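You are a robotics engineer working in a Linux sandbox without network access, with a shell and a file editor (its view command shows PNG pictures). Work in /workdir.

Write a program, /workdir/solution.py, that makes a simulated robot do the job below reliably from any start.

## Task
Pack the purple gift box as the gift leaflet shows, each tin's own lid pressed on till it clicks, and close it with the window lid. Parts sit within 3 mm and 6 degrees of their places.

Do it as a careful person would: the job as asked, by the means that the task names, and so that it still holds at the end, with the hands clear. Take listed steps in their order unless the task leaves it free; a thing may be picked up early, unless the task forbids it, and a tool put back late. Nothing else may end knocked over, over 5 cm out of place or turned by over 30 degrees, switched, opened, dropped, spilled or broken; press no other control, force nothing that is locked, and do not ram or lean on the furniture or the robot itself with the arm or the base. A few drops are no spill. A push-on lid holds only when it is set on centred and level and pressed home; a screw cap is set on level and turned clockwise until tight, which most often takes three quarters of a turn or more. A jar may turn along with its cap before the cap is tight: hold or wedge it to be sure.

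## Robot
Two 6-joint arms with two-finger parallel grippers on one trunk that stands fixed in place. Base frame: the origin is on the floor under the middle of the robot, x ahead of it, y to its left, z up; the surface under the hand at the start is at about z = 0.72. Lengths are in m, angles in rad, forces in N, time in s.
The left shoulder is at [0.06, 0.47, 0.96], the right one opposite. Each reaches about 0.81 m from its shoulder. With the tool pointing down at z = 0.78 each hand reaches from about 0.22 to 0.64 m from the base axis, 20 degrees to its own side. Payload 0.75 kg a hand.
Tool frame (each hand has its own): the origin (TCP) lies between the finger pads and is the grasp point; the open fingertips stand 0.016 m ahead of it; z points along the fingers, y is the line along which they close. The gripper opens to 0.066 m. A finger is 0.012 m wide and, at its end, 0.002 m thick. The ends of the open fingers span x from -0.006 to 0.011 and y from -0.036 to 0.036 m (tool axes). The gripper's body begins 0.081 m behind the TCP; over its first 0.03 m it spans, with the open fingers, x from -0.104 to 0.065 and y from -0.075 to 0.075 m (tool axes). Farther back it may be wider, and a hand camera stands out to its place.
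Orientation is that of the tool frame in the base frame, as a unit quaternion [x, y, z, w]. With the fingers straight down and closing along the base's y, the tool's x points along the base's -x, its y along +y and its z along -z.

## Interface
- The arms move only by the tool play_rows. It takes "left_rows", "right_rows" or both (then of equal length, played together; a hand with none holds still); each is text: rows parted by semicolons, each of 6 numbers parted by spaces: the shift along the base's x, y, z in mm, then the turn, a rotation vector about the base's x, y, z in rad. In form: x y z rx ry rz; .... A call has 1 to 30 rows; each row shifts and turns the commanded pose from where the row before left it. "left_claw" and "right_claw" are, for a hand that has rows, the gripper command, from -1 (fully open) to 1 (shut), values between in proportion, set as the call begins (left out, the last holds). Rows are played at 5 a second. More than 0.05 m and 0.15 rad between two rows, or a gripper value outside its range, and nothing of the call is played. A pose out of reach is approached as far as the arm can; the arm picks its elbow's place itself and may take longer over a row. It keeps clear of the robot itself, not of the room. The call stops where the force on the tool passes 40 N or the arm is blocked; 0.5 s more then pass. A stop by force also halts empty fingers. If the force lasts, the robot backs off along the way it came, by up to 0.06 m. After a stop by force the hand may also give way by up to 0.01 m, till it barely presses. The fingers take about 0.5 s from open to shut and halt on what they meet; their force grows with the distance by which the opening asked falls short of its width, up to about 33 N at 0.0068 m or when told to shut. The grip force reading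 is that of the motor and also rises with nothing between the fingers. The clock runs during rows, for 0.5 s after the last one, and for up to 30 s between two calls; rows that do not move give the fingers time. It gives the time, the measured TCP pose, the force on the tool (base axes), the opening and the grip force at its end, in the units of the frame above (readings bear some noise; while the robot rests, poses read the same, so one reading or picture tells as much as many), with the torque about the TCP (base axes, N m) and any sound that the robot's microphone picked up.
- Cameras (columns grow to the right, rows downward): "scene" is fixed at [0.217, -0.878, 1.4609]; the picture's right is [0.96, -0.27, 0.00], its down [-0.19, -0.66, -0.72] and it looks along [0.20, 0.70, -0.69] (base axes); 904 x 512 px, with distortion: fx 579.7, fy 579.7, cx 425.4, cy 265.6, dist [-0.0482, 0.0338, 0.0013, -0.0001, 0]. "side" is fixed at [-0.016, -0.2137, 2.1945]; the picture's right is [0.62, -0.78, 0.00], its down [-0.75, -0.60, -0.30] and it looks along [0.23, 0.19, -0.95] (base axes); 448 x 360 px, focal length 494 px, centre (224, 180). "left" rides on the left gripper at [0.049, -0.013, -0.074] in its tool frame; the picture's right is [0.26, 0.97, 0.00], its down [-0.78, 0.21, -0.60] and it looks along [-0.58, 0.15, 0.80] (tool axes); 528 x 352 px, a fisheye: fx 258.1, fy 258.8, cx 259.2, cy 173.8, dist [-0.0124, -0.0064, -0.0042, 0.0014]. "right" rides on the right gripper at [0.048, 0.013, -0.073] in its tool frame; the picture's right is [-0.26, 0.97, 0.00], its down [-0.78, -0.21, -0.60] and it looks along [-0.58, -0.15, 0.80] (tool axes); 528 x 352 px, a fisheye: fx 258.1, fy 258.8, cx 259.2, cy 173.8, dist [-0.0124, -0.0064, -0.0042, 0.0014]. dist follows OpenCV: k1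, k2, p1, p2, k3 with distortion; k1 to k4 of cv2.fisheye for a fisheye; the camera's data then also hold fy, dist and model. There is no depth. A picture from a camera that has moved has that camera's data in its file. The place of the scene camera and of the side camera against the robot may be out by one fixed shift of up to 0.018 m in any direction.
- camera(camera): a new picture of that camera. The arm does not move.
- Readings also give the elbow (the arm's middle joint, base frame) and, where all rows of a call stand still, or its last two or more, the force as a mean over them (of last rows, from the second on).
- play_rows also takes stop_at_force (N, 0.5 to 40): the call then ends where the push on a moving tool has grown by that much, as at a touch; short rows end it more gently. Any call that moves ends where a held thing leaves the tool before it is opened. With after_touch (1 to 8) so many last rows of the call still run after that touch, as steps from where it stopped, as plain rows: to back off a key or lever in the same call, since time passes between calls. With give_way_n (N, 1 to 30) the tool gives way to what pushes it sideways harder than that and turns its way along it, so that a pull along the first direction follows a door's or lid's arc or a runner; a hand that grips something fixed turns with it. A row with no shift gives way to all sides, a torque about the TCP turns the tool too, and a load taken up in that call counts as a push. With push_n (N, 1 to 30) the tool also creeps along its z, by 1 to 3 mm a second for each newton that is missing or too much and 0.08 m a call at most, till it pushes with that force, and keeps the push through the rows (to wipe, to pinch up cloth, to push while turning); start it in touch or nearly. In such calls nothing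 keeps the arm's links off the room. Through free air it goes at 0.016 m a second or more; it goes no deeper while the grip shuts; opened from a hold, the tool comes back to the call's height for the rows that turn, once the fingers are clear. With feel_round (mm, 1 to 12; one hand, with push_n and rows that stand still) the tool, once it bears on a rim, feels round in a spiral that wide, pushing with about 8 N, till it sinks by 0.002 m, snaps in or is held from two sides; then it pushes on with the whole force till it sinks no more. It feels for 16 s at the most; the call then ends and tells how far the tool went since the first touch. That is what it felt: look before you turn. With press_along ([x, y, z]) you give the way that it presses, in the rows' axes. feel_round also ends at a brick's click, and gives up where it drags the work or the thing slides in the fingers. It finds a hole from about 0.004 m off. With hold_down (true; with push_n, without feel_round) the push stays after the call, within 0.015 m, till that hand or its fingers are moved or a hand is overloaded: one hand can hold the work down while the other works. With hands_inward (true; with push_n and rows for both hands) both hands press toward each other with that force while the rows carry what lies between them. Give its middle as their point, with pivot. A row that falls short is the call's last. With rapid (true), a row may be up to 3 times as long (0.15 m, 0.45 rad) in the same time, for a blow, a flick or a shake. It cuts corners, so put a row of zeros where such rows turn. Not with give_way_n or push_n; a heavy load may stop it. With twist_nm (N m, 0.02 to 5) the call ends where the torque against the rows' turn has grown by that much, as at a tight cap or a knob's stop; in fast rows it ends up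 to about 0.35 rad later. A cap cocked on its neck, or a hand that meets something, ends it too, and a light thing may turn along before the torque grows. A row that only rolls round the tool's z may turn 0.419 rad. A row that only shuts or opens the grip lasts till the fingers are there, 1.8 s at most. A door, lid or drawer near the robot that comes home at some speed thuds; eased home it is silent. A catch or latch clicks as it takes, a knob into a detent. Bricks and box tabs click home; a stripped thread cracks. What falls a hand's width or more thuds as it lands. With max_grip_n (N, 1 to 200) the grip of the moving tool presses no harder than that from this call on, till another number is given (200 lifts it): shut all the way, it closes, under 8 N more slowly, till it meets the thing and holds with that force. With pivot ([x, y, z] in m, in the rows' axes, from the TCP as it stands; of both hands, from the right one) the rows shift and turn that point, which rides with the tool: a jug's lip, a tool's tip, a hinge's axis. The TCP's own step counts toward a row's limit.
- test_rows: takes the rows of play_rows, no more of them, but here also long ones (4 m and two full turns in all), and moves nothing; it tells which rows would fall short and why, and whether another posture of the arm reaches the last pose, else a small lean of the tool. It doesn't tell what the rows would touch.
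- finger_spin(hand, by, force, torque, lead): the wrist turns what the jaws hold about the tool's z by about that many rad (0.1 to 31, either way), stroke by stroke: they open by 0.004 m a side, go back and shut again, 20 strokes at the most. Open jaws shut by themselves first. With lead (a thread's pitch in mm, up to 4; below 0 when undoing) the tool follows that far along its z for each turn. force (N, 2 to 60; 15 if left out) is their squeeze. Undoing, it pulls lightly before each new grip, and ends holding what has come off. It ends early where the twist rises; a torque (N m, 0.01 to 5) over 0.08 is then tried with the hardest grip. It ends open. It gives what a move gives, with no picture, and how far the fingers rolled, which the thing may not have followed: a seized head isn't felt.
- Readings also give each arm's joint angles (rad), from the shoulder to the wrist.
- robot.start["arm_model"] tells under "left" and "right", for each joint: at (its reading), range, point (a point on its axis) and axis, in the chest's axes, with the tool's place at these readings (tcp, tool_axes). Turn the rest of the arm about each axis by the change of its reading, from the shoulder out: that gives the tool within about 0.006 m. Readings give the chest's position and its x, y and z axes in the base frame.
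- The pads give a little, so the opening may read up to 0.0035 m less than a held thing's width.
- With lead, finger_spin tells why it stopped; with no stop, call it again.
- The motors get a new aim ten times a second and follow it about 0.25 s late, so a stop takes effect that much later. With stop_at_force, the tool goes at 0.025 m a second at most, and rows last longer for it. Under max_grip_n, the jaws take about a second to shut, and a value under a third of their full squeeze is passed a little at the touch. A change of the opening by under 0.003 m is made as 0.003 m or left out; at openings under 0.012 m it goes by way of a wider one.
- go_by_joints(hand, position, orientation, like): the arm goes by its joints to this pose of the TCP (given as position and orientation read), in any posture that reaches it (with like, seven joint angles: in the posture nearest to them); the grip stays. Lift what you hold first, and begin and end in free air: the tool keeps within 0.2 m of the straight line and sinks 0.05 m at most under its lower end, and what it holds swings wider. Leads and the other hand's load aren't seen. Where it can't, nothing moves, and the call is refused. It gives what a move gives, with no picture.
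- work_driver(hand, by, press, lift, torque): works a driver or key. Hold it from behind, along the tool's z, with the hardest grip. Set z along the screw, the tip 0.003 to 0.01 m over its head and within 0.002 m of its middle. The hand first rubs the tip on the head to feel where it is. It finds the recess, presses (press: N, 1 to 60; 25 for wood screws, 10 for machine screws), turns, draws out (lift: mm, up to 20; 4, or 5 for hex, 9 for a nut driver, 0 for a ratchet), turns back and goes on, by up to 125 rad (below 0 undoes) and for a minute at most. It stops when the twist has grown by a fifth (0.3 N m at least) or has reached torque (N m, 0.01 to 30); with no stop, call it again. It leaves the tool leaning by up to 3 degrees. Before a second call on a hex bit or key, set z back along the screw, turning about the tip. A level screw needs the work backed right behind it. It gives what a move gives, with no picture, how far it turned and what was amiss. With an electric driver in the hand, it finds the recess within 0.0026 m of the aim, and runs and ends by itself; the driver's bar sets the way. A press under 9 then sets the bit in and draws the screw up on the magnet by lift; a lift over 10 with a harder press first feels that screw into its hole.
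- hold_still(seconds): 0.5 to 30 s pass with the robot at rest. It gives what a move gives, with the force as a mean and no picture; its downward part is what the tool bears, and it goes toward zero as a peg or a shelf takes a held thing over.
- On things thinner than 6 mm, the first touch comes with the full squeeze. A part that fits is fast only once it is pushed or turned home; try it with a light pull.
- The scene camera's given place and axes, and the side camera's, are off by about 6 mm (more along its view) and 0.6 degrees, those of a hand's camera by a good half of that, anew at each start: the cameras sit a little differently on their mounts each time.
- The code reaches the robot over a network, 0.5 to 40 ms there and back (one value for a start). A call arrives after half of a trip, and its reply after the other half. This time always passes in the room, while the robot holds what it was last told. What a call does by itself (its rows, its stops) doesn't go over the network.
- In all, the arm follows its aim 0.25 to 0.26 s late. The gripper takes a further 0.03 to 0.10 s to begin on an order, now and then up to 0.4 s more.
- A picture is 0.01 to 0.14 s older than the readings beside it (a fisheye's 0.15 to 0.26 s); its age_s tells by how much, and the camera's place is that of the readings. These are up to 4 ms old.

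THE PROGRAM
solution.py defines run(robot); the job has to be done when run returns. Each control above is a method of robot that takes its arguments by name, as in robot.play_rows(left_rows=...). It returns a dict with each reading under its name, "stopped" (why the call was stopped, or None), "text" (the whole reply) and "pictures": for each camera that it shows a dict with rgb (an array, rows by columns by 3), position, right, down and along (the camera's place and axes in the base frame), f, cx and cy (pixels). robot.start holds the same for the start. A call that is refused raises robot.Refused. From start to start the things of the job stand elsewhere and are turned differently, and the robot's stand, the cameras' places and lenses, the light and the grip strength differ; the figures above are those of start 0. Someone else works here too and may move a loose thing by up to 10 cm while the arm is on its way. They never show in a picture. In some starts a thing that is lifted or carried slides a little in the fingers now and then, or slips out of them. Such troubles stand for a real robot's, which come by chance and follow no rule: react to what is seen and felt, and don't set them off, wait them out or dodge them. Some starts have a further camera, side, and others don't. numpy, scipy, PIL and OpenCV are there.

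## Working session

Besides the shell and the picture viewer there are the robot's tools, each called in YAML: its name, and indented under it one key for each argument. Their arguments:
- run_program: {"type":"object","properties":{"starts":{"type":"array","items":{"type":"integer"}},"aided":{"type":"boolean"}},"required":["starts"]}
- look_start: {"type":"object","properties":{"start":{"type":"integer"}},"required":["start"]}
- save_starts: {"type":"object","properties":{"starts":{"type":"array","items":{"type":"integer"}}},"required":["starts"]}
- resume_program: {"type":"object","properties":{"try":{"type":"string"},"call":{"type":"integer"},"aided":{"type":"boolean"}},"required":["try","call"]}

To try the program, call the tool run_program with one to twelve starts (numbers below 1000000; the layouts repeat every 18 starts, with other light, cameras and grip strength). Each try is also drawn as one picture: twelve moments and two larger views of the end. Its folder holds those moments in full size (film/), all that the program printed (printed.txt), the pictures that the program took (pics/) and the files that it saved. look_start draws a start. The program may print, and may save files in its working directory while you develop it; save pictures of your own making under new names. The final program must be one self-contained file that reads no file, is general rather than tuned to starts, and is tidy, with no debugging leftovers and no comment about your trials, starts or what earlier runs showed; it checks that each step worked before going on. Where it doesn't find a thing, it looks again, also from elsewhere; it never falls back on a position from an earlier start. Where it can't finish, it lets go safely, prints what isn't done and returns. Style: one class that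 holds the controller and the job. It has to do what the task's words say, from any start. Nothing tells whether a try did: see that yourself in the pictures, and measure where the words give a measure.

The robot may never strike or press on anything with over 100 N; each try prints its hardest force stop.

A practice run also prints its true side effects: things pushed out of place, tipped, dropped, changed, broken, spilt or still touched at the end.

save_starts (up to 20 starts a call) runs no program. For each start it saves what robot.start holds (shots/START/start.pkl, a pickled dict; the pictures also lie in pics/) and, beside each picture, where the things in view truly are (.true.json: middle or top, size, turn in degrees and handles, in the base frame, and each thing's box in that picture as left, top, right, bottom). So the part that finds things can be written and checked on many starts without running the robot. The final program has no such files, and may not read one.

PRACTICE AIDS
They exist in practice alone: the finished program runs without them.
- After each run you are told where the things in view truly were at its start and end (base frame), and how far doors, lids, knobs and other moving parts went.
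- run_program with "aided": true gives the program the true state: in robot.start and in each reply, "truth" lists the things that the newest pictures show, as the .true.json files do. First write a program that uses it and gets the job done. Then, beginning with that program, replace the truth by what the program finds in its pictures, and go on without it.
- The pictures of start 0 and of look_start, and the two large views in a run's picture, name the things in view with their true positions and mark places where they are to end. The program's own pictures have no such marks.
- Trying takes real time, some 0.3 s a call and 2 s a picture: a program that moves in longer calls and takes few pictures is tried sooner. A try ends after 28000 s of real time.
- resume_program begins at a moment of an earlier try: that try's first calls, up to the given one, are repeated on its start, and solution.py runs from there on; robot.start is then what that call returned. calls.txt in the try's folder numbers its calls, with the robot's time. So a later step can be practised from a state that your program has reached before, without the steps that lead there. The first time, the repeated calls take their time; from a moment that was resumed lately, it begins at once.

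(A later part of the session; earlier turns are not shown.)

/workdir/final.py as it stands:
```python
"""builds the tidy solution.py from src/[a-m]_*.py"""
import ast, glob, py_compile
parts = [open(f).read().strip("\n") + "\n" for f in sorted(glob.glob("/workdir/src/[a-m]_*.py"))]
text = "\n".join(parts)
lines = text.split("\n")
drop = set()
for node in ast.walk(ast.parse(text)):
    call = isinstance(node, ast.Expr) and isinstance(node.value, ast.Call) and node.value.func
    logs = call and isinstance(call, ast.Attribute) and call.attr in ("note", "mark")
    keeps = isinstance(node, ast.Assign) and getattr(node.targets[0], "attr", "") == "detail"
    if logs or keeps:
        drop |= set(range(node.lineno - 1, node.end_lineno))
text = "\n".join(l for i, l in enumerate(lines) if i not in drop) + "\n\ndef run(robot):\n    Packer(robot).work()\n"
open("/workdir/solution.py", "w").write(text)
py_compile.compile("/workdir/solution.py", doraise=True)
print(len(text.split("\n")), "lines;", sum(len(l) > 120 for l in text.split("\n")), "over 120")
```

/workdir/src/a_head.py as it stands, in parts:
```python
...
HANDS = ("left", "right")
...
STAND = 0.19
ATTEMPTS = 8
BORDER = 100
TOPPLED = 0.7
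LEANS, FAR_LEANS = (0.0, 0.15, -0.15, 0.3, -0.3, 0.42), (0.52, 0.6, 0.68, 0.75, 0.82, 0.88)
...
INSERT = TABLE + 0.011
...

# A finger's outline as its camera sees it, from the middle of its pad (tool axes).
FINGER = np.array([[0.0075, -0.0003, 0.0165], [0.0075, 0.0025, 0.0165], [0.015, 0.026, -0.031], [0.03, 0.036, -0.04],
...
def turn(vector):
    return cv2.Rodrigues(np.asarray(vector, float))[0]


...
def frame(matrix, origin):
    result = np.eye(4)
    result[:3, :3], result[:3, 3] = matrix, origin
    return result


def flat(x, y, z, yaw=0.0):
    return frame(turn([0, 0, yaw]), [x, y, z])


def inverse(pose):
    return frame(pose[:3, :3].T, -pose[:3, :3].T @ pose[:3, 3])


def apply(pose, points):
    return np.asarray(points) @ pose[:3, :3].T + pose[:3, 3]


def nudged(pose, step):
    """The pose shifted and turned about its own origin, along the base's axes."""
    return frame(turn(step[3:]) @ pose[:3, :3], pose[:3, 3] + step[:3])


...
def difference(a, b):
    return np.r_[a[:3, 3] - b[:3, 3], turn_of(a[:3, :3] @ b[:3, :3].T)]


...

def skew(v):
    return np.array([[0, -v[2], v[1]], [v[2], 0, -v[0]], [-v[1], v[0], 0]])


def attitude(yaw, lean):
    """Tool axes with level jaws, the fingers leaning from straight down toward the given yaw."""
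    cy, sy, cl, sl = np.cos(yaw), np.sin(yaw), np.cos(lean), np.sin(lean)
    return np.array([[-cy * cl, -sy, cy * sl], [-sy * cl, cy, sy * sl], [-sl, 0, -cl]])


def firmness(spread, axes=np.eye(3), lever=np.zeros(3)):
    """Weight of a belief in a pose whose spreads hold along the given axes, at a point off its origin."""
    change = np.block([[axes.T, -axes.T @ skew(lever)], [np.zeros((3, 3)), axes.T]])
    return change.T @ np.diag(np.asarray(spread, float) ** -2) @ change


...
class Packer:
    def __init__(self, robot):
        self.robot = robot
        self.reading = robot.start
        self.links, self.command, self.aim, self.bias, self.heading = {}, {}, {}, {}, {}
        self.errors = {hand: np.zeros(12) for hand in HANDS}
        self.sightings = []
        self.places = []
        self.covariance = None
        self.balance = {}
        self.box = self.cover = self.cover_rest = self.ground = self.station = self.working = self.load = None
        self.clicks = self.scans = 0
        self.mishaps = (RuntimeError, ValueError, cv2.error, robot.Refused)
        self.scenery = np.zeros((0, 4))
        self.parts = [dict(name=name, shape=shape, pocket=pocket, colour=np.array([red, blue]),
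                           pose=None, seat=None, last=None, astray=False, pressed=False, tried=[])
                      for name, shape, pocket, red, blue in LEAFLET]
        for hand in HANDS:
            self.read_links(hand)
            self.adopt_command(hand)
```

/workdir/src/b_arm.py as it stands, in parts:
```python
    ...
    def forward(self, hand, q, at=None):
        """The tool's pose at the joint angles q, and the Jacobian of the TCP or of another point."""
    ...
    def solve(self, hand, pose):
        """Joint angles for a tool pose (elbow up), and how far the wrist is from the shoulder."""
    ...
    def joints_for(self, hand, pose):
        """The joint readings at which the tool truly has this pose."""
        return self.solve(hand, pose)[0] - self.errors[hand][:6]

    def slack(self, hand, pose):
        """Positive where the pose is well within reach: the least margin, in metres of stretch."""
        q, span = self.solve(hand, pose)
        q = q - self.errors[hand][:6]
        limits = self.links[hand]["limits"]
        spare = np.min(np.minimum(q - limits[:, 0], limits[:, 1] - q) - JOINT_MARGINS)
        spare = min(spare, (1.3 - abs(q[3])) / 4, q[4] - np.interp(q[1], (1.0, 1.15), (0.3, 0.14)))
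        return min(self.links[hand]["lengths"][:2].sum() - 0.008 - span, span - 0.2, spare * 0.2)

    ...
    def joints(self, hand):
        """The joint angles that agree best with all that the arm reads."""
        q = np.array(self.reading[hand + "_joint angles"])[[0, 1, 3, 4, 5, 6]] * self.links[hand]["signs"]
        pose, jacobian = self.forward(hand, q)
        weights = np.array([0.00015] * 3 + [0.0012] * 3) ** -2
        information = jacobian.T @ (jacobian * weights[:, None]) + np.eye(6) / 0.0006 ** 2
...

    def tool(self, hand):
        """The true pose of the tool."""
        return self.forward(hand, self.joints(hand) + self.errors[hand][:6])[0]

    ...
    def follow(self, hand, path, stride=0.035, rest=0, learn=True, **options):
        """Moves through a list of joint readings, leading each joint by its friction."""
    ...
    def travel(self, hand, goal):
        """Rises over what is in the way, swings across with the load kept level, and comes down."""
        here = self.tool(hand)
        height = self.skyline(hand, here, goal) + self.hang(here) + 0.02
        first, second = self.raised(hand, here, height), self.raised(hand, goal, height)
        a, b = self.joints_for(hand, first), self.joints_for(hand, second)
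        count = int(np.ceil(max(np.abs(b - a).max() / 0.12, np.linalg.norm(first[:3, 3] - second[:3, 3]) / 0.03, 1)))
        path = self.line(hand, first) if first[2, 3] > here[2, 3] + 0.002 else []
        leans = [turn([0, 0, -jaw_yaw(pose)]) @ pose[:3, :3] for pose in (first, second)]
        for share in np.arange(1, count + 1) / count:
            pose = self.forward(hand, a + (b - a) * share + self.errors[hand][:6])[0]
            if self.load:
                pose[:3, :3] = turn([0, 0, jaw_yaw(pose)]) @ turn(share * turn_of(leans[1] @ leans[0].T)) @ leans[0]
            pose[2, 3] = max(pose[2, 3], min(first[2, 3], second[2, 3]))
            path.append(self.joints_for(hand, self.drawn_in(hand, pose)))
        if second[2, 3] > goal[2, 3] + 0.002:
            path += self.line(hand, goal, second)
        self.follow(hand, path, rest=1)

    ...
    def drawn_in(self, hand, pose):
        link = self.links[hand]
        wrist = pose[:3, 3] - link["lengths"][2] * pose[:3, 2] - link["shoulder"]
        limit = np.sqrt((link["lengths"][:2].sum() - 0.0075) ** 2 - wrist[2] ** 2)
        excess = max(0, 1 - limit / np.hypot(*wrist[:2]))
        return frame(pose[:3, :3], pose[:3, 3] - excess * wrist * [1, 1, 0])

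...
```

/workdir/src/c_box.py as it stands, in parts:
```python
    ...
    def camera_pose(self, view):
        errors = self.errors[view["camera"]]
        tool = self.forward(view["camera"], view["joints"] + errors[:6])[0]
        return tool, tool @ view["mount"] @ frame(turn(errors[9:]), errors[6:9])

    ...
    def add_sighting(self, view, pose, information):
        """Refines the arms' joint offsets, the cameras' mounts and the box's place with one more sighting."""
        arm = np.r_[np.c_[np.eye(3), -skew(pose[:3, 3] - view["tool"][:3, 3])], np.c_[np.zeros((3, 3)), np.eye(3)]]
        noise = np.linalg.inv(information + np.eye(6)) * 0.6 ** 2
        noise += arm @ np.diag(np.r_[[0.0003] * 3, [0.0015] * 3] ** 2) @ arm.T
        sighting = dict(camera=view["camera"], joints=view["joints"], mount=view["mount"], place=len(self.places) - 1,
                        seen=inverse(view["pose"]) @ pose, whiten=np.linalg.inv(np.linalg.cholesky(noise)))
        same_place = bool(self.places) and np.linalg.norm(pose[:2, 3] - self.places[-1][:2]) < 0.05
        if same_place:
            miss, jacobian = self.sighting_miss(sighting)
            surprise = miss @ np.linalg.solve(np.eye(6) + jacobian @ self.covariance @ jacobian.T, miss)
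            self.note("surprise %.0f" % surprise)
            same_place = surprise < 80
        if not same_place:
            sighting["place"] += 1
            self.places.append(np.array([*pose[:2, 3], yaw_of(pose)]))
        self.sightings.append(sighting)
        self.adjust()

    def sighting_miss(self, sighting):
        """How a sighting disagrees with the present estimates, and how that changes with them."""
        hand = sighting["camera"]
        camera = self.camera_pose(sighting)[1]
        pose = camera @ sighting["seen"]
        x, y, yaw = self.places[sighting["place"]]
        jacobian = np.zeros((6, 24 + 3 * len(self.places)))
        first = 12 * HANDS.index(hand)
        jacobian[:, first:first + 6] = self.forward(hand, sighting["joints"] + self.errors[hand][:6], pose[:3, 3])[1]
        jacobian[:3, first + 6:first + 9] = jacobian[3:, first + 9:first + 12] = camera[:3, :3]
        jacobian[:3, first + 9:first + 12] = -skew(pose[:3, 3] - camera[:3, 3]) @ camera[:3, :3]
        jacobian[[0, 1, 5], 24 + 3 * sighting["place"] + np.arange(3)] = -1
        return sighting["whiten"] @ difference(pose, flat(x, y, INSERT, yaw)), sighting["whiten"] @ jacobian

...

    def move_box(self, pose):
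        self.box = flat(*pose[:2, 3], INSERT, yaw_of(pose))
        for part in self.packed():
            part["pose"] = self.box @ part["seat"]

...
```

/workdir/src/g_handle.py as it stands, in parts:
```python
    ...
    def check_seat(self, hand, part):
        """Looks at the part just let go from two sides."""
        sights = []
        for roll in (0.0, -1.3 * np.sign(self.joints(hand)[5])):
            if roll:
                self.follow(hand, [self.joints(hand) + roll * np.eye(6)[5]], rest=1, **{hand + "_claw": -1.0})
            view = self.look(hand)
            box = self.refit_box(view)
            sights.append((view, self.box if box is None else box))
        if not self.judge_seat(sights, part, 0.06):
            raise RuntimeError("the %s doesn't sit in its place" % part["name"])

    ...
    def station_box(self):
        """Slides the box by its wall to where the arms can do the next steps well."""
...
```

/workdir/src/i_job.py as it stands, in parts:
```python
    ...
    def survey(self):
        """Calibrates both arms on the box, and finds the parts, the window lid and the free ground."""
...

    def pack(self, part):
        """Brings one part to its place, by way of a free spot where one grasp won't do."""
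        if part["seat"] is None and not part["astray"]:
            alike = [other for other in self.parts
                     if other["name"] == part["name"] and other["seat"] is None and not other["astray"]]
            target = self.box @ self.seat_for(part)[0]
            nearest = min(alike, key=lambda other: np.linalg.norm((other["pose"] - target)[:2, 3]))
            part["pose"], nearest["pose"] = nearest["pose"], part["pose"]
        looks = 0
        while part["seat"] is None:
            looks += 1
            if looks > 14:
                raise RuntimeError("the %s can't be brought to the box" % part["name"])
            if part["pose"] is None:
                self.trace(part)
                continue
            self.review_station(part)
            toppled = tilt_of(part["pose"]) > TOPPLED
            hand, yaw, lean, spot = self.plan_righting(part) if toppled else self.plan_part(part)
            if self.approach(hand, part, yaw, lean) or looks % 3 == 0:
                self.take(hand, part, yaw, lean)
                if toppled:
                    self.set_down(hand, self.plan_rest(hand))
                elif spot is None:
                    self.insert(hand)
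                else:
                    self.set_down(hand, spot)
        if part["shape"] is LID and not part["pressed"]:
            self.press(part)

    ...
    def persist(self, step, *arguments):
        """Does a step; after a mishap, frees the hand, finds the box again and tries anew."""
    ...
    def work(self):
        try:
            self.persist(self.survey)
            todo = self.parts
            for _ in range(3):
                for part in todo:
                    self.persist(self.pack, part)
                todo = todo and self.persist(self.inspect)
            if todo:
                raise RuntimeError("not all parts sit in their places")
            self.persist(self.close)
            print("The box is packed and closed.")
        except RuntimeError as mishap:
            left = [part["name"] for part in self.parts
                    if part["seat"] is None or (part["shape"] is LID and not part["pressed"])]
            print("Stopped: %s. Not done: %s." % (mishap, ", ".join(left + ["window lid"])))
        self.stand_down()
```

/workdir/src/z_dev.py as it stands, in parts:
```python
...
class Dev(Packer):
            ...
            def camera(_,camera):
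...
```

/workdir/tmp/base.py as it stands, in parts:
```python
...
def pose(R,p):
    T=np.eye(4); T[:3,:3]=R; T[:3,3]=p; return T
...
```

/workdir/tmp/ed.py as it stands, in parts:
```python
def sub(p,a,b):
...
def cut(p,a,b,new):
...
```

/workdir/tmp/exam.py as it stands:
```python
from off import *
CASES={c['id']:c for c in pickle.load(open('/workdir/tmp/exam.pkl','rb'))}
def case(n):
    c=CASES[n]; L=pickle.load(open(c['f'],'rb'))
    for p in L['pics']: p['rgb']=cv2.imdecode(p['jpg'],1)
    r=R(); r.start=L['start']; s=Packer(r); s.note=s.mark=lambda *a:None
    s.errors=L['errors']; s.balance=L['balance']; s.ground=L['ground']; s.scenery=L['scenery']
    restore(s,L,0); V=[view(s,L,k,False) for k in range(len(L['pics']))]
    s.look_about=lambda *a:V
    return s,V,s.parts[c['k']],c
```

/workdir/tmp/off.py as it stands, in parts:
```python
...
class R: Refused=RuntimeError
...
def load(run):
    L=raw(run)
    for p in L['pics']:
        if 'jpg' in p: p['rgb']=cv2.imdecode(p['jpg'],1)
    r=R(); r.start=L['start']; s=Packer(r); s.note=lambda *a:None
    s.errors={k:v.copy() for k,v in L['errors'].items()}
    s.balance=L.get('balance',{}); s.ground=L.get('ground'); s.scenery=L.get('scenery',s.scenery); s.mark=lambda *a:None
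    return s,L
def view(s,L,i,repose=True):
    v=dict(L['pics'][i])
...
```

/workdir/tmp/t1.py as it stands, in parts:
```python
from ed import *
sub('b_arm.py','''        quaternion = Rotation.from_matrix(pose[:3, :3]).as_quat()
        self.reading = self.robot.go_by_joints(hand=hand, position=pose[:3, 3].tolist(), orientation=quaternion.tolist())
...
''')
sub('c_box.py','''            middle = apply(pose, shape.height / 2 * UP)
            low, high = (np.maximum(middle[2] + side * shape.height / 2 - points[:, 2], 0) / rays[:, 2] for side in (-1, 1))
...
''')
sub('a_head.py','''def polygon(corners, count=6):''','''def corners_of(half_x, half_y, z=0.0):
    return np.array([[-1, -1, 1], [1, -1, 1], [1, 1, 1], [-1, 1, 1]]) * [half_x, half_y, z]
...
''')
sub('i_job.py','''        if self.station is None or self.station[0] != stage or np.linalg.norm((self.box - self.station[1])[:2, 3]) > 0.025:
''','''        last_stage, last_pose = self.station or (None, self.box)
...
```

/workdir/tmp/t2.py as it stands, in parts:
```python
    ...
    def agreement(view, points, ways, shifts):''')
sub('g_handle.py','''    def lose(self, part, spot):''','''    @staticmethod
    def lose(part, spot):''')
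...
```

```bash
cd /workdir/tmp && cat > t3.py <<'E'
from ed import *
sub('a_head.py','''        self.errors = {hand: np.zeros(12) for hand in HANDS}
''','''        self.errors = {hand: np.zeros(len(ARM_ERRORS)) for hand in HANDS}
        self.footings = {hand: np.eye(4) for hand in HANDS}
''')
sub('a_head.py','''# A finger's outline as its''','''# How far off an arm may be: its joint readings, the shift and turn of its camera, and those of the whole arm.
ARM_ERRORS = np.array([0.02, 0.007, 0.007, 0.05, 0.01, 0.04, 0.003, 0.003, 0.006, 0.006, 0.006, 0.006,
                       0.0015, 0.0015, 0.0015, 0.007, 0.007, 0.001])

# A finger's outline as its''')
sub('a_head.py','self.footings','self.bases')
sub('b_arm.py','''        return self.solve(hand, pose)[0] - self.errors[hand][:6]
''','''        return self.solve(hand, inverse(self.bases[hand]) @ pose)[0] - self.errors[hand][:6]

    def pose_at(self, hand, q):
        """The pose that the tool truly has at these joint readings."""
        return self.bases[hand] @ self.forward(hand, q + self.errors[hand][:6])[0]
''')
sub('b_arm.py','''        q, span = self.solve(hand, pose)
''','''        q, span = self.solve(hand, inverse(self.bases[hand]) @ pose)
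''')
sub('b_arm.py','''        """The true pose of the tool."""
        return self.forward(hand, self.joints(hand) + self.errors[hand][:6])[0]''','''        return self.pose_at(hand, self.joints(hand))''')
sub('b_arm.py','self.forward(hand, a + (b - a) * share + self.errors[hand][:6])[0]','self.pose_at(hand, a + (b - a) * share)')
sub('b_arm.py','''        self.follow(hand, path, rest=1)''','''        self.follow(hand, path, rest=SETTLE)''')
sub('b_arm.py','''swings across with the load kept level, and comes down."""''','''swings across with the load kept level, comes down and stops swaying."""''')
sub('b_arm.py','''        wrist = pose[:3, 3] - link["lengths"][2] * pose[:3, 2] - link["shoulder"]
        limit''','''        wrist = pose[:3, 3] - link["lengths"][2] * pose[:3, 2] - apply(self.bases[hand], link["shoulder"])
        limit''')
sub('g_handle.py','''roll * np.eye(6)[5]], rest=1,''','''roll * np.eye(6)[5]], rest=SETTLE,''')
sub('a_head.py','ATTEMPTS = 8\n','ATTEMPTS = 8\nSETTLE = 6\n')
sub('c_box.py','''        errors = self.errors[view["camera"]]
        tool = self.forward(view["camera"], view["joints"] + errors[:6])[0]
        return tool, tool @ view["mount"] @ frame(turn(errors[9:]), errors[6:9])''','''        errors, tool = self.errors[view["camera"]], self.pose_at(view["camera"], view["joints"])
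        return tool, tool @ view["mount"] @ frame(turn(errors[9:12]), errors[6:9])''')
sub('c_box.py',"Refines the arms' joint offsets, the cameras' mounts and the box's place","Refines the errors of the arms and their cameras, and the box's place,")
cut('c_box.py','''        jacobian = np.zeros((6, 24 + 3''','''    def move_box''','''        arms, places = np.zeros((len(HANDS), 6, len(ARM_ERRORS))), np.zeros((len(self.places), 6, 3))
        arm = arms[HANDS.index(hand)]
        arm[:, :6] = self.forward(hand, sighting["joints"] + self.errors[hand][:6], pose[:3, 3])[1]
        arm[:, 6:12] = leverage(pose[:3, 3] - camera[:3, 3]) @ np.kron(np.eye(2), camera[:3, :3])
        arm[:, 12:] = leverage(pose[:3, 3] - self.links[hand]["shoulder"])
        places[sighting["place"]] = -np.eye(6)[:, [0, 1, 5]]
        whiten = sighting["whiten"]
        return whiten @ difference(pose, flat(x, y, INSERT, yaw)), whiten @ np.hstack([*arms, *places])

    def adjust(self):
        """Fits the arms' errors and the places that the box has had to all sightings."""
        stiffness = np.r_[np.tile(ARM_ERRORS ** -2, len(HANDS)), np.ones(3 * len(self.places))]
        for _ in range(3):
            information = np.diag(stiffness)
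            gradient = stiffness * np.r_[self.errors["left"], self.errors["right"], np.zeros(3 * len(self.places))]
            for sighting in self.sightings:
                miss, jacobian = self.sighting_miss(sighting)
                weight = 1 / max(1.0, np.linalg.norm(miss) / 4)
                information += weight * jacobian.T @ jacobian
                gradient += weight * jacobian.T @ miss
            self.covariance = np.linalg.inv(information)
            *steps, shifts = np.split(-self.covariance @ gradient, len(ARM_ERRORS) * np.array([1, 2]))
            for hand, step in zip(HANDS, steps):
                shoulder = flat(*self.links[hand]["shoulder"])
                self.errors[hand] = self.errors[hand] + step
                self.bases[hand] = nudged(shoulder, self.errors[hand][12:]) @ inverse(shoulder)
            self.places = list(np.array(self.places) + shifts.reshape(-1, 3))
        x, y, yaw = self.places[-1]
        self.move_box(flat(x, y, INSERT, yaw))

    def is_calibrated(self, hand):
        """Whether the sightings so far pin down where the camera sits on the hand."""
        variances = np.diag(self.covariance)[HANDS.index(hand) * len(ARM_ERRORS):][6:9]
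        return np.sqrt(variances.sum()) < 0.001

''')
sub('c_box.py','''        arm = np.r_[np.c_[np.eye(3), -skew(pose[:3, 3] - view["tool"][:3, 3])], np.c_[np.zeros((3, 3)), np.eye(3)]]
''','''        arm = leverage(pose[:3, 3] - view["tool"][:3, 3])
''')
sub('a_head.py','''def skew(v):
    return np.array([[0, -v[2], v[1]], [v[2], 0, -v[0]], [-v[1], v[0], 0]])
''','''def leverage(lever):
    """How a small shift and turn of a body at one point shows at another, a lever away."""
    result = np.eye(6)
    result[:3, 3:] = np.cross(lever, np.eye(3))
    return result
''')
sub('a_head.py','''    change = np.block([[axes.T, -axes.T @ skew(lever)], [np.zeros((3, 3)), axes.T]])
''','''    change = np.kron(np.eye(2), axes.T) @ leverage(lever)
''')
sub('i_job.py','''    def pack(self, part):''','''    def get_ready(self):
        """Surveys the table, and again after sliding the box nearer if it lay too far off to calibrate an arm on."""
        self.survey()
        if not all(self.is_calibrated(hand) for hand in HANDS):
            self.station_box()
            self.survey()

    def pack(self, part):''')
sub('i_job.py','self.persist(self.survey)','self.persist(self.get_ready)')
E
python3 t3.py; grep -n 'skew' ../src/[a-m]_*.py | grep -v askew; python3 - <<'E'
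import re
t=open('off.py').read()
t=t.replace("    s.errors={k:v.copy() for k,v in L['errors'].items()}\n","    seterr(s,L['errors'])\n")
t+='''
def seterr(s,E):
    for h,e in E.items():
        s.errors[h]=np.r_[e,np.zeros(18-len(e))]; sh=flat(*s.links[h]['shoulder']); s.bases[h]=nudged(sh,s.errors[h][12:])@inverse(sh)
'''
open('off.py','w').write(t)
t=open('exam.py').read().replace("s.errors=L['errors']","seterr(s,L['errors'])"); open('exam.py','w').write(t)
E
cat > q16.py <<'E'
from off import *
v=np.array([.1,.2,.3]); assert np.allclose(leverage(v)@np.r_[0,0,0,1,2,5],np.r_[np.cross([1,2,5],v),1,2,5])
np.set_printoptions(precision=0)
seen=set()
for f in sorted(glob.glob('/workdir/runs/02[2-9]_start*/log.pkl'),key=lambda f:int(f.split('start')[1].split('/')[0])%18):
    L=pickle.load(open(f,'rb')); r=R(); r.start=L['start']; s=Packer(r); n=int(f.split('start')[1].split('/')[0]); o='%3d L%2d'%(n,n%18)
    if L['cov'] is None or (n%18 in seen and '029' not in f): continue
    seen.add(n%18); Z=[]
    for S in ([[x for x in L['sightings'] if x['place']==0]] if '029' in f else [])+[L['sightings']]:
        s.sightings=S; s.places=L['places'][:S[-1]['place']+1]; s.adjust(); s.adjust()
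        Z.append([s.pose_at(h,s.solve(h,frame(attitude(0,0),s.links[h]['shoulder']*[0,.7,0]+[.45,0,.75]))[0])[2,3] for h in HANDS])
        o+=' | sd %.2f %.2f chi %3.0f'%(*[1000*np.sqrt(np.diag(s.covariance)[18*i+6:18*i+9].sum()) for i in (0,1)],sum((s.sighting_miss(x)[0]**2).sum() for x in S))
    print(o,s.errors['left'][12:17]*1000,s.errors['right'][12:17]*1000,(np.diff(Z,axis=0)*1000).round(1).tolist() if len(Z)>1 else '')
E
python3 q16.py
```

```text
108 L 0 | sd 0.65 0.62 chi 101 [-0.  2. -0.  2. -1.] [ 0. -2. -2.  1.  1.] 
109 L 1 | sd 0.63 0.61 chi  86 [-0.  1. -1.  6.  7.] [ 0. -1. -1.  4.  0.] 
110 L 2 | sd 0.62 0.61 chi  66 [-0.  2. -0.  6.  5.] [ 0. -2. -1.  5. -0.] 
112 L 4 | sd 0.66 0.62 chi 151 [-0. -1. -3.  4.  5.] [ 0.  1. -1.  1. -0.] 
 41 L 5 | sd 0.60 0.67 chi 139 [-0. -1. -2.  9. 11.] [ 0.  1. -1. -1. -5.] 
114 L 6 | sd 0.56 0.64 chi 150 [-0.  0. -1. -0.  2.] [ 0. -0. -2. -1.  3.] 
151 L 7 | sd 1.64 0.68 chi  38 | sd 0.64 0.47 chi 115 [-0.  2. -1. -4. -1.] [ 0. -2. -2.  6. -2.] [[0.7, -0.1]]
 44 L 8 | sd 0.57 0.65 chi 144 [ 0.  1. -1.  3.  4.] [ -0.  -1.  -2.  -2. -12.] 
117 L 9 | sd 0.71 0.53 chi  63 [0. 0. 0. 5. 6.] [-0. -0. -1. -1. -1.] 
136 L10 | sd 0.59 0.63 chi 136 [ 0. -0.  0.  2. -5.] [-0.  0.  0. -4.  4.] 
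119 L11 | sd 0.88 0.64 chi  65 [-0.  1.  2.  3.  2.] [ 0. -1. -2.  4.  1.] 
 48 L12 | sd 0.67 0.72 chi 107 [ 0.  0. -0.  3. -7.] [-0. -0. -2.  0.  3.] 
139 L13 | sd 0.64 0.62 chi  99 [ 0.  1. -2.  3. -3.] [-0. -1. -1. -3. -1.] 
140 L14 | sd 0.73 0.60 chi  94 [-0.  1. -0.  4. -1.] [ 0. -1. -1.  3. -6.] 
 33 L15 | sd 0.68 0.58 chi 152 [-0.  0. -0.  6.  6.] [ 0. -0. -2. -3. -1.] 
124 L16 | sd 1.73 0.67 chi 114 [-0. -1.  0. 10. -4.] [ 0.  1. -1. -3.  5.] 
160 L16 | sd 1.75 0.65 chi  24 | sd 0.63 0.50 chi  66 [ -0.  -2.   0.   6. -12.] [ 0.  2. -2.  0.  0.] [[-0.4, -0.2]]
142 L16 | sd 1.73 0.66 chi  15 | sd 0.59 0.49 chi  57 [ -0.  -2.   0.   5. -12.] [ 0.  2. -2.  0. -0.] [[0.3, -0.2]]
 35 L17 | sd 0.63 0.61 chi 118 [-0.  1. -1.  5.  5.] [ 0. -1. -0. -1.  4.] 
```

```bash
cd /workdir && sed -i 's/np.sqrt(variances.sum()) < 0.001$/np.sqrt(variances.sum()) < 0.0008/' src/c_box.py && python3 final.py && python3 tmp/lint.py && cp -r src bak/src_030 && cp solution.py bak/solution_030.py
```

```text
2160 lines; 0 over 120
unused def __init__
[] 0
```

run_program:
  starts: [178,169,173,145,146,147,148,149,150,152]

```text
start 178: the program ran to its end; ended at 1301 s after 788 calls; force stops 0; side effects: none; picture: runs/030_start178/film.png
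truly, at the start (base frame, m): purple gift box middle [0.597, -0.106, 0.73], turned 164.0 degrees; gold gift candle middle [0.572, -0.461, 0.745], turned 172.0 degrees; black gift candle middle [0.488, -0.484, 0.745], turned 98.0 degrees; silver gift candle middle [0.676, -0.459, 0.745], turned -93.0 degrees; red tea light cup middle [0.422, 0.302, 0.734], turned 0.0 degrees; tea light refill middle [0.491, 0.302, 0.74], turned 0.0 degrees; red tea light cup middle [0.39, 0.226, 0.733], turned 68.0 degrees; tea light refill middle [0.491, 0.231, 0.74], turned 0.0 degrees; red tea light cup middle [0.422, 0.16, 0.734], turned 0.0 degrees; tea light refill middle [0.491, 0.16, 0.74], turned 0.0 degrees; red tea light cup middle [0.422, 0.089, 0.734], turned 0.0 degrees; tea light refill middle [0.491, 0.089, 0.74], turned 0.0 degrees; pink wax melt middle [0.568, -0.266, 0.735], turned -13.0 degrees; green wax melt middle [0.508, -0.279, 0.735], turned -3.0 degrees; orange wax melt middle [0.706, -0.274, 0.735], turned -88.0 degrees; blue match tube middle [0.443, -0.316, 0.747], turned 121.0 degrees
truly, at the end (base frame, m): purple gift box middle [0.447, -0.046, 0.73], turned 180.0 degrees; gold gift candle middle [0.515, -0.09, 0.744], turned -166.0 degrees; black gift candle middle [0.447, -0.089, 0.744], turned 127.0 degrees; silver gift candle middle [0.378, -0.089, 0.744], turned -66.0 degrees; red tea light cup middle [0.37, -0.033, 0.733], turned -8.0 degrees; tea light refill middle [0.37, -0.032, 0.742], turned -32.0 degrees; red tea light cup middle [0.421, -0.033, 0.733], turned -76.0 degrees; tea light refill middle [0.422, -0.033, 0.742], turned -27.0 degrees; red tea light cup middle [0.472, -0.034, 0.733], turned -39.0 degrees; tea light refill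 middle [0.472, -0.033, 0.742], turned 13.0 degrees; red tea light cup middle [0.523, -0.034, 0.733], turned -7.0 degrees; tea light refill middle [0.523, -0.034, 0.742], turned -32.0 degrees; pink wax melt middle [0.524, 0.01, 0.734], turned 48.0 degrees; green wax melt middle [0.473, 0.01, 0.734], turned 43.0 degrees; orange wax melt middle [0.422, 0.01, 0.734], turned -27.0 degrees; blue match tube middle [0.37, 0.011, 0.746], turned 158.0 degrees
The box is packed and closed.

start 169: the program ran to its end; ended at 1324 s after 797 calls; force stops 0; side effects: none; picture: runs/030_start169/film.png
truly, at the start (base frame, m): purple gift box middle [0.585, -0.101, 0.73], turned -173.0 degrees; gold gift candle middle [0.569, -0.534, 0.739], turned 110.0 degrees; black gift candle middle [0.516, -0.431, 0.745], turned -91.0 degrees; silver gift candle middle [0.706, -0.468, 0.745], turned -103.0 degrees; red tea light cup middle [0.398, 0.319, 0.734], turned -70.0 degrees; tea light refill middle [0.477, 0.308, 0.74], turned 3.0 degrees; red tea light cup middle [0.412, 0.233, 0.734], turned 3.0 degrees; tea light refill middle [0.48, 0.25, 0.74], turned 32.0 degrees; red tea light cup middle [0.416, 0.162, 0.734], turned 3.0 degrees; tea light refill middle [0.485, 0.166, 0.74], turned 3.0 degrees; red tea light cup middle [0.409, 0.056, 0.733], turned 19.0 degrees; tea light refill middle [0.489, 0.095, 0.74], turned 3.0 degrees; pink wax melt middle [0.605, -0.264, 0.735], turned -1.0 degrees; green wax melt middle [0.549, -0.252, 0.735], turned 180.0 degrees; orange wax melt middle [0.718, -0.247, 0.735], turned -17.0 degrees; blue match tube middle [0.447, -0.374, 0.747], turned -22.0 degrees
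truly, at the end (base frame, m): purple gift box middle [0.454, -0.048, 0.73], turned 173.0 degrees; gold gift candle middle [0.517, -0.099, 0.744], turned 136.0 degrees; black gift candle middle [0.449, -0.091, 0.744], turned -68.0 degrees; silver gift candle middle [0.38, -0.083, 0.744], turned -95.0 degrees; red tea light cup middle [0.379, -0.027, 0.733], turned -32.0 degrees; tea light refill middle [0.379, -0.026, 0.742], turned -33.0 degrees; red tea light cup middle [0.429, -0.033, 0.733], turned 42.0 degrees; tea light refill middle [0.43, -0.032, 0.742], turned 25.0 degrees; red tea light cup middle [0.481, -0.039, 0.733], turned 57.0 degrees; tea light refill middle [0.481, -0.039, 0.742], turned 39.0 degrees; red tea light cup middle [0.531, -0.045, 0.733], turned -46.0 degrees; tea light refill middle [0.531, -0.046, 0.742], turned -12.0 degrees; pink wax melt middle [0.536, -0.002, 0.734], turned 37.0 degrees; green wax melt middle [0.486, 0.005, 0.734], turned -158.0 degrees; orange wax melt middle [0.435, 0.011, 0.734], turned 66.0 degrees; blue match tube middle [0.385, 0.017, 0.746], turned 23.0 degrees
The box is packed and closed.

start 173: the program ran to its end; ended at 1421 s after 865 calls; force stops 0; side effects: none; picture: runs/030_start173/film.png
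truly, at the start (base frame, m): purple gift box middle [0.554, -0.098, 0.73], turned -86.0 degrees; gold gift candle middle [0.523, -0.538, 0.739], turned 69.0 degrees; black gift candle middle [0.506, -0.445, 0.745], turned -90.0 degrees; silver gift candle middle [0.679, -0.477, 0.745], turned -174.0 degrees; red tea light cup middle [0.418, 0.321, 0.734], turned 0.0 degrees; tea light refill middle [0.482, 0.333, 0.74], turned -137.0 degrees; red tea light cup middle [0.418, 0.25, 0.734], turned 0.0 degrees; tea light refill middle [0.514, 0.24, 0.74], turned -21.0 degrees; red tea light cup middle [0.384, 0.168, 0.732], turned 148.0 degrees; tea light refill middle [0.487, 0.179, 0.74], turned 0.0 degrees; red tea light cup middle [0.389, 0.05, 0.728], turned 96.0 degrees; tea light refill middle [0.49, 0.085, 0.74], turned -52.0 degrees; pink wax melt middle [0.58, -0.268, 0.735], turned -7.0 degrees; green wax melt middle [0.527, -0.281, 0.735], turned 154.0 degrees; orange wax melt middle [0.694, -0.192, 0.73], turned -126.0 degrees; blue match tube middle [0.44, -0.424, 0.747], turned 97.0 degrees
truly, at the end (base frame, m): purple gift box middle [0.429, -0.084, 0.73], turned -86.0 degrees; gold gift candle middle [0.467, -0.012, 0.744], turned 120.0 degrees; black gift candle middle [0.472, -0.08, 0.744], turned -53.0 degrees; silver gift candle middle [0.478, -0.149, 0.744], turned -152.0 degrees; red tea light cup middle [0.422, -0.161, 0.733], turned 58.0 degrees; tea light refill middle [0.421, -0.161, 0.742], turned 175.0 degrees; red tea light cup middle [0.419, -0.11, 0.733], turned -100.0 degrees; tea light refill middle [0.419, -0.111, 0.742], turned -53.0 degrees; red tea light cup middle [0.415, -0.059, 0.733], turned 10.0 degrees; tea light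 refill middle [0.415, -0.058, 0.742], turned -18.0 degrees; red tea light cup middle [0.411, -0.008, 0.733], turned 93.0 degrees; tea light refill middle [0.41, -0.008, 0.742], turned -65.0 degrees; pink wax melt middle [0.367, -0.012, 0.734], turned 11.0 degrees; green wax melt middle [0.371, -0.062, 0.734], turned 173.0 degrees; orange wax melt middle [0.375, -0.113, 0.734], turned 3.0 degrees; blue match tube middle [0.378, -0.163, 0.746], turned 131.0 degrees
The box is packed and closed.

start 145: the program ran to its end; ended at 1101 s after 669 calls; force stops 0; side effects: none; picture: runs/030_start145/film.png
truly, at the start (base frame, m): purple gift box middle [0.425, 0.008, 0.73], turned -96.0 degrees; gold gift candle middle [0.403, -0.433, 0.739], turned -25.0 degrees; black gift candle middle [0.317, -0.439, 0.739], turned 170.0 degrees; silver gift candle middle [0.53, -0.345, 0.745], turned -90.0 degrees; red tea light cup middle [0.28, 0.436, 0.733], turned 21.0 degrees; tea light refill middle [0.341, 0.402, 0.74], turned 0.0 degrees; red tea light cup middle [0.235, 0.329, 0.732], turned -104.0 degrees; tea light refill middle [0.341, 0.331, 0.74], turned 0.0 degrees; red tea light cup middle [0.272, 0.26, 0.734], turned 0.0 degrees; tea light refill middle [0.348, 0.253, 0.74], turned -80.0 degrees; red tea light cup middle [0.253, 0.165, 0.734], turned 129.0 degrees; tea light refill middle [0.423, 0.171, 0.74], turned -8.0 degrees; pink wax melt middle [0.411, -0.169, 0.735], turned 60.0 degrees; green wax melt middle [0.329, -0.19, 0.735], turned -176.0 degrees; orange wax melt middle [0.581, -0.182, 0.733], turned 53.0 degrees; blue match tube middle [0.287, -0.283, 0.747], turned -148.0 degrees
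truly, at the end (base frame, m): purple gift box middle [0.339, 0.018, 0.73], turned -93.0 degrees; gold gift candle middle [0.387, 0.085, 0.744], turned 78.0 degrees; black gift candle middle [0.383, 0.017, 0.744], turned -158.0 degrees; silver gift candle middle [0.38, -0.052, 0.744], turned -62.0 degrees; red tea light cup middle [0.323, -0.057, 0.733], turned 104.0 degrees; tea light refill middle [0.323, -0.058, 0.742], turned -130.0 degrees; red tea light cup middle [0.326, -0.006, 0.733], turned 110.0 degrees; tea light refill middle [0.326, -0.007, 0.742], turned -32.0 degrees; red tea light cup middle [0.328, 0.045, 0.733], turned -53.0 degrees; tea light refill middle [0.328, 0.044, 0.742], turned -98.0 degrees; red tea light cup middle [0.331, 0.095, 0.733], turned 71.0 degrees; tea light refill middle [0.331, 0.095, 0.742], turned 12.0 degrees; pink wax melt middle [0.287, 0.097, 0.734], turned -35.0 degrees; green wax melt middle [0.285, 0.046, 0.734], turned 150.0 degrees; orange wax melt middle [0.282, -0.005, 0.734], turned -165.0 degrees; blue match tube middle [0.279, -0.056, 0.746], turned -76.0 degrees
The box is packed and closed.

start 146: the program ran to its end; ended at 1085 s after 679 calls; force stops 0; side effects: none; picture: runs/030_start146/film.png
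truly, at the start (base frame, m): purple gift box middle [0.428, -0.005, 0.73], turned 170.0 degrees; gold gift candle middle [0.36, -0.364, 0.745], turned 177.0 degrees; black gift candle middle [0.476, -0.444, 0.739], turned -65.0 degrees; silver gift candle middle [0.611, -0.395, 0.744], turned -34.0 degrees; red tea light cup middle [0.322, 0.402, 0.734], turned 0.0 degrees; tea light refill middle [0.391, 0.401, 0.74], turned 0.0 degrees; red tea light cup middle [0.322, 0.331, 0.734], turned 0.0 degrees; tea light refill middle [0.391, 0.33, 0.74], turned 0.0 degrees; red tea light cup middle [0.322, 0.26, 0.734], turned 0.0 degrees; tea light refill middle [0.391, 0.259, 0.74], turned 0.0 degrees; red tea light cup middle [0.309, 0.175, 0.734], turned 40.0 degrees; tea light refill middle [0.411, 0.187, 0.74], turned -121.0 degrees; pink wax melt middle [0.514, -0.334, 0.735], turned -35.0 degrees; green wax melt middle [0.389, -0.152, 0.735], turned -54.0 degrees; orange wax melt middle [0.541, -0.169, 0.735], turned -126.0 degrees; blue match tube middle [0.325, -0.3, 0.747], turned 24.0 degrees
truly, at the end (base frame, m): purple gift box middle [0.356, 0.008, 0.73], turned 177.0 degrees; gold gift candle middle [0.423, -0.039, 0.744], turned -163.0 degrees; black gift candle middle [0.353, -0.035, 0.744], turned -30.0 degrees; silver gift candle middle [0.284, -0.032, 0.744], turned -67.0 degrees; red tea light cup middle [0.279, 0.025, 0.733], turned -17.0 degrees; tea light refill middle [0.279, 0.025, 0.742], turned -5.0 degrees; red tea light cup middle [0.331, 0.021, 0.733], turned -17.0 degrees; tea light refill middle [0.33, 0.021, 0.742], turned -32.0 degrees; red tea light cup middle [0.382, 0.02, 0.733], turned -17.0 degrees; tea light refill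 middle [0.382, 0.02, 0.742], turned -28.0 degrees; red tea light cup middle [0.432, 0.016, 0.733], turned 34.0 degrees; tea light refill middle [0.432, 0.016, 0.742], turned -133.0 degrees; pink wax melt middle [0.435, 0.06, 0.734], turned -31.0 degrees; green wax melt middle [0.384, 0.063, 0.734], turned -13.0 degrees; orange wax melt middle [0.333, 0.066, 0.734], turned -92.0 degrees; blue match tube middle [0.282, 0.069, 0.746], turned 125.0 degrees
The box is packed and closed.

start 147: the program ran to its end; ended at 1117 s after 694 calls; force stops 0; side effects: none; picture: runs/030_start147/film.png
truly, at the start (base frame, m): purple gift box middle [0.47, -0.1, 0.73], turned -90.0 degrees; gold gift candle middle [0.484, -0.539, 0.739], turned 47.0 degrees; black gift candle middle [0.394, -0.492, 0.744], turned -107.0 degrees; silver gift candle middle [0.597, -0.503, 0.743], turned 166.0 degrees; red tea light cup middle [0.291, 0.31, 0.733], turned -157.0 degrees; tea light refill middle [0.391, 0.302, 0.74], turned 0.0 degrees; red tea light cup middle [0.322, 0.231, 0.734], turned 0.0 degrees; tea light refill middle [0.391, 0.231, 0.74], turned 0.0 degrees; red tea light cup middle [0.322, 0.16, 0.734], turned 0.0 degrees; tea light refill middle [0.402, 0.142, 0.74], turned -171.0 degrees; red tea light cup middle [0.308, 0.052, 0.733], turned -121.0 degrees; tea light refill middle [0.428, 0.055, 0.739], turned -43.0 degrees; pink wax melt middle [0.497, -0.266, 0.735], turned 134.0 degrees; green wax melt middle [0.436, -0.249, 0.735], turned -11.0 degrees; orange wax melt middle [0.601, -0.256, 0.735], turned 103.0 degrees; blue match tube middle [0.344, -0.406, 0.747], turned 89.0 degrees
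truly, at the end (base frame, m): purple gift box middle [0.35, -0.071, 0.73], turned -80.0 degrees; gold gift candle middle [0.382, 0.005, 0.744], turned 102.0 degrees; black gift candle middle [0.393, -0.063, 0.744], turned -73.0 degrees; silver gift candle middle [0.405, -0.131, 0.744], turned -157.0 degrees; red tea light cup middle [0.35, -0.149, 0.733], turned -94.0 degrees; tea light refill middle [0.351, -0.149, 0.742], turned -1.0 degrees; red tea light cup middle [0.342, -0.098, 0.733], turned 40.0 degrees; tea light refill middle [0.342, -0.098, 0.742], turned 16.0 degrees; red tea light cup middle [0.333, -0.047, 0.733], turned -14.0 degrees; tea light refill middle [0.333, -0.047, 0.742], turned 172.0 degrees; red tea light cup middle [0.325, 0.003, 0.733], turned -137.0 degrees; tea light refill middle [0.325, 0.003, 0.742], turned -104.0 degrees; pink wax melt middle [0.282, -0.004, 0.734], turned 121.0 degrees; green wax melt middle [0.29, -0.055, 0.734], turned -24.0 degrees; orange wax melt middle [0.299, -0.106, 0.734], turned 114.0 degrees; blue match tube middle [0.307, -0.156, 0.746], turned 105.0 degrees
The box is packed and closed.

start 148: the program ran to its end; ended at 1144 s after 698 calls; force stops 0; side effects: none; picture: runs/030_start148/film.png
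truly, at the start (base frame, m): purple gift box middle [0.483, -0.048, 0.73], turned -162.0 degrees; gold gift candle middle [0.474, -0.495, 0.739], turned 114.0 degrees; black gift candle middle [0.502, -0.384, 0.745], turned 82.0 degrees; silver gift candle middle [0.625, -0.44, 0.745], turned 13.0 degrees; red tea light cup middle [0.357, 0.384, 0.734], turned 158.0 degrees; tea light refill middle [0.438, 0.358, 0.74], turned 0.0 degrees; red tea light cup middle [0.369, 0.287, 0.734], turned 0.0 degrees; tea light refill middle [0.438, 0.287, 0.74], turned 0.0 degrees; red tea light cup middle [0.369, 0.216, 0.734], turned 0.0 degrees; tea light refill middle [0.438, 0.216, 0.74], turned 0.0 degrees; red tea light cup middle [0.345, 0.109, 0.733], turned 104.0 degrees; tea light refill middle [0.458, 0.13, 0.74], turned 51.0 degrees; pink wax melt middle [0.541, -0.225, 0.735], turned 0.0 degrees; green wax melt middle [0.473, -0.198, 0.735], turned -165.0 degrees; orange wax melt middle [0.709, -0.19, 0.73], turned 29.0 degrees; blue match tube middle [0.378, -0.319, 0.747], turned 88.0 degrees
truly, at the end (base frame, m): purple gift box middle [0.394, -0.009, 0.73], turned -174.0 degrees; gold gift candle middle [0.466, -0.046, 0.744], turned 153.0 degrees; black gift candle middle [0.399, -0.052, 0.744], turned 112.0 degrees; silver gift candle middle [0.329, -0.059, 0.744], turned 53.0 degrees; red tea light cup middle [0.317, -0.004, 0.733], turned 142.0 degrees; tea light refill middle [0.318, -0.004, 0.742], turned -33.0 degrees; red tea light cup middle [0.368, 0.0, 0.733], turned -24.0 degrees; tea light refill middle [0.368, 0.0, 0.742], turned -32.0 degrees; red tea light cup middle [0.417, 0.005, 0.733], turned -8.0 degrees; tea light refill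 middle [0.418, 0.005, 0.742], turned -16.0 degrees; red tea light cup middle [0.469, 0.01, 0.733], turned 81.0 degrees; tea light refill middle [0.469, 0.01, 0.742], turned 42.0 degrees; pink wax melt middle [0.464, 0.055, 0.734], turned -2.0 degrees; green wax melt middle [0.414, 0.05, 0.734], turned -144.0 degrees; orange wax melt middle [0.363, 0.044, 0.734], turned 57.0 degrees; blue match tube middle [0.313, 0.039, 0.746], turned 121.0 degrees
The box is packed and closed.

start 149: the program ran to its end; ended at 1103 s after 683 calls; force stops 0; side effects: none; picture: runs/030_start149/film.png
truly, at the start (base frame, m): purple gift box middle [0.483, 0.055, 0.73], turned -93.0 degrees; gold gift candle middle [0.493, -0.295, 0.745], turned -90.0 degrees; black gift candle middle [0.465, -0.394, 0.739], turned -75.0 degrees; silver gift candle middle [0.61, -0.318, 0.745], turned 67.0 degrees; red tea light cup middle [0.302, 0.45, 0.734], turned 119.0 degrees; tea light refill middle [0.399, 0.489, 0.739], turned 49.0 degrees; red tea light cup middle [0.312, 0.385, 0.734], turned -2.0 degrees; tea light refill middle [0.381, 0.383, 0.74], turned -2.0 degrees; red tea light cup middle [0.31, 0.314, 0.734], turned -2.0 degrees; tea light refill middle [0.379, 0.312, 0.74], turned -2.0 degrees; red tea light cup middle [0.336, 0.237, 0.734], turned 50.0 degrees; tea light refill middle [0.404, 0.217, 0.74], turned -16.0 degrees; pink wax melt middle [0.491, -0.125, 0.735], turned 0.0 degrees; green wax melt middle [0.436, -0.098, 0.735], turned -21.0 degrees; orange wax melt middle [0.692, -0.181, 0.73], turned 30.0 degrees; blue match tube middle [0.344, -0.303, 0.747], turned -41.0 degrees
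truly, at the end (base frame, m): purple gift box middle [0.328, 0.039, 0.73], turned -93.0 degrees; gold gift candle middle [0.375, 0.105, 0.744], turned -14.0 degrees; black gift candle middle [0.371, 0.037, 0.744], turned -38.0 degrees; silver gift candle middle [0.368, -0.031, 0.744], turned 95.0 degrees; red tea light cup middle [0.312, -0.037, 0.733], turned 64.0 degrees; tea light refill middle [0.311, -0.036, 0.742], turned -13.0 degrees; red tea light cup middle [0.314, 0.015, 0.733], turned -41.0 degrees; tea light refill middle [0.315, 0.015, 0.742], turned -42.0 degrees; red tea light cup middle [0.317, 0.065, 0.733], turned -30.0 degrees; tea light refill middle [0.317, 0.065, 0.742], turned -33.0 degrees; red tea light cup middle [0.319, 0.116, 0.733], turned 35.0 degrees; tea light refill middle [0.32, 0.117, 0.742], turned -59.0 degrees; pink wax melt middle [0.276, 0.119, 0.734], turned 43.0 degrees; green wax melt middle [0.273, 0.066, 0.734], turned -54.0 degrees; orange wax melt middle [0.271, 0.015, 0.734], turned -98.0 degrees; blue match tube middle [0.268, -0.035, 0.746], turned -69.0 degrees
The box is packed and closed.

start 150: the program ran to its end; ended at 1169 s after 706 calls; force stops 0; side effects: none; picture: runs/030_start150/film.png
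truly, at the start (base frame, m): purple gift box middle [0.409, 0.067, 0.73], turned 160.0 degrees; gold gift candle middle [0.425, -0.383, 0.739], turned -72.0 degrees; black gift candle middle [0.356, -0.295, 0.745], turned -90.0 degrees; silver gift candle middle [0.565, -0.342, 0.745], turned 28.0 degrees; red tea light cup middle [0.269, 0.478, 0.734], turned -137.0 degrees; tea light refill middle [0.355, 0.486, 0.739], turned 99.0 degrees; red tea light cup middle [0.258, 0.382, 0.734], turned 140.0 degrees; tea light refill middle [0.341, 0.381, 0.74], turned 0.0 degrees; red tea light cup middle [0.242, 0.307, 0.733], turned 129.0 degrees; tea light refill middle [0.341, 0.31, 0.74], turned 0.0 degrees; red tea light cup middle [0.272, 0.239, 0.734], turned 0.0 degrees; tea light refill middle [0.341, 0.239, 0.74], turned 0.0 degrees; pink wax melt middle [0.428, -0.086, 0.733], turned 56.0 degrees; green wax melt middle [0.344, -0.086, 0.733], turned -153.0 degrees; orange wax melt middle [0.62, -0.211, 0.73], turned -29.0 degrees; blue match tube middle [0.271, -0.27, 0.747], turned -169.0 degrees
truly, at the end (base frame, m): purple gift box middle [0.346, 0.044, 0.73], turned 174.0 degrees; gold gift candle middle [0.41, -0.006, 0.744], turned -43.0 degrees; black gift candle middle [0.342, 0.001, 0.744], turned -83.0 degrees; silver gift candle middle [0.273, 0.007, 0.744], turned 25.0 degrees; red tea light cup middle [0.271, 0.063, 0.733], turned -180.0 degrees; tea light refill middle [0.27, 0.064, 0.742], turned 56.0 degrees; red tea light cup middle [0.322, 0.058, 0.733], turned 103.0 degrees; tea light refill middle [0.323, 0.058, 0.742], turned -14.0 degrees; red tea light cup middle [0.373, 0.053, 0.733], turned 4.0 degrees; tea light refill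 middle [0.374, 0.053, 0.742], turned 0.0 degrees; red tea light cup middle [0.424, 0.048, 0.733], turned -166.0 degrees; tea light refill middle [0.424, 0.048, 0.742], turned -21.0 degrees; pink wax melt middle [0.427, 0.093, 0.734], turned 104.0 degrees; green wax melt middle [0.377, 0.097, 0.734], turned 147.0 degrees; orange wax melt middle [0.325, 0.102, 0.734], turned 9.0 degrees; blue match tube middle [0.274, 0.107, 0.746], turned 80.0 degrees
The box is packed and closed.

start 152: the program ran to its end; ended at 1150 s after 705 calls; force stops 0; side effects: none; picture: runs/030_start152/film.png
truly, at the start (base frame, m): purple gift box middle [0.462, 0.01, 0.73], turned 168.0 degrees; gold gift candle middle [0.401, -0.339, 0.745], turned -113.0 degrees; black gift candle middle [0.36, -0.435, 0.739], turned 4.0 degrees; silver gift candle middle [0.58, -0.345, 0.745], turned -90.0 degrees; red tea light cup middle [0.322, 0.402, 0.734], turned 0.0 degrees; tea light refill middle [0.391, 0.402, 0.74], turned 0.0 degrees; red tea light cup middle [0.282, 0.337, 0.732], turned -176.0 degrees; tea light refill middle [0.391, 0.331, 0.74], turned 0.0 degrees; red tea light cup middle [0.322, 0.26, 0.734], turned 0.0 degrees; tea light refill middle [0.382, 0.269, 0.74], turned -174.0 degrees; red tea light cup middle [0.322, 0.189, 0.734], turned 0.0 degrees; tea light refill middle [0.391, 0.189, 0.74], turned 0.0 degrees; pink wax melt middle [0.461, -0.17, 0.735], turned 111.0 degrees; green wax melt middle [0.402, -0.175, 0.735], turned 0.0 degrees; orange wax melt middle [0.634, -0.211, 0.733], turned -43.0 degrees; blue match tube middle [0.328, -0.283, 0.747], turned 107.0 degrees
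truly, at the end (base frame, m): purple gift box middle [0.355, 0.004, 0.73], turned -174.0 degrees; gold gift candle middle [0.428, -0.032, 0.744], turned -90.0 degrees; black gift candle middle [0.36, -0.039, 0.744], turned 33.0 degrees; silver gift candle middle [0.291, -0.046, 0.744], turned -56.0 degrees; red tea light cup middle [0.278, 0.008, 0.733], turned -18.0 degrees; tea light refill middle [0.278, 0.009, 0.742], turned -10.0 degrees; red tea light cup middle [0.329, 0.014, 0.733], turned -147.0 degrees; tea light refill middle [0.33, 0.014, 0.742], turned -26.0 degrees; red tea light cup middle [0.379, 0.018, 0.733], turned -5.0 degrees; tea light refill middle [0.379, 0.017, 0.742], turned 173.0 degrees; red tea light cup middle [0.43, 0.023, 0.733], turned -23.0 degrees; tea light refill middle [0.431, 0.023, 0.742], turned -8.0 degrees; pink wax melt middle [0.425, 0.068, 0.734], turned 118.0 degrees; green wax melt middle [0.374, 0.062, 0.734], turned 47.0 degrees; orange wax melt middle [0.324, 0.057, 0.734], turned -5.0 degrees; blue match tube middle [0.273, 0.052, 0.746], turned 158.0 degrees
The box is packed and closed.
```

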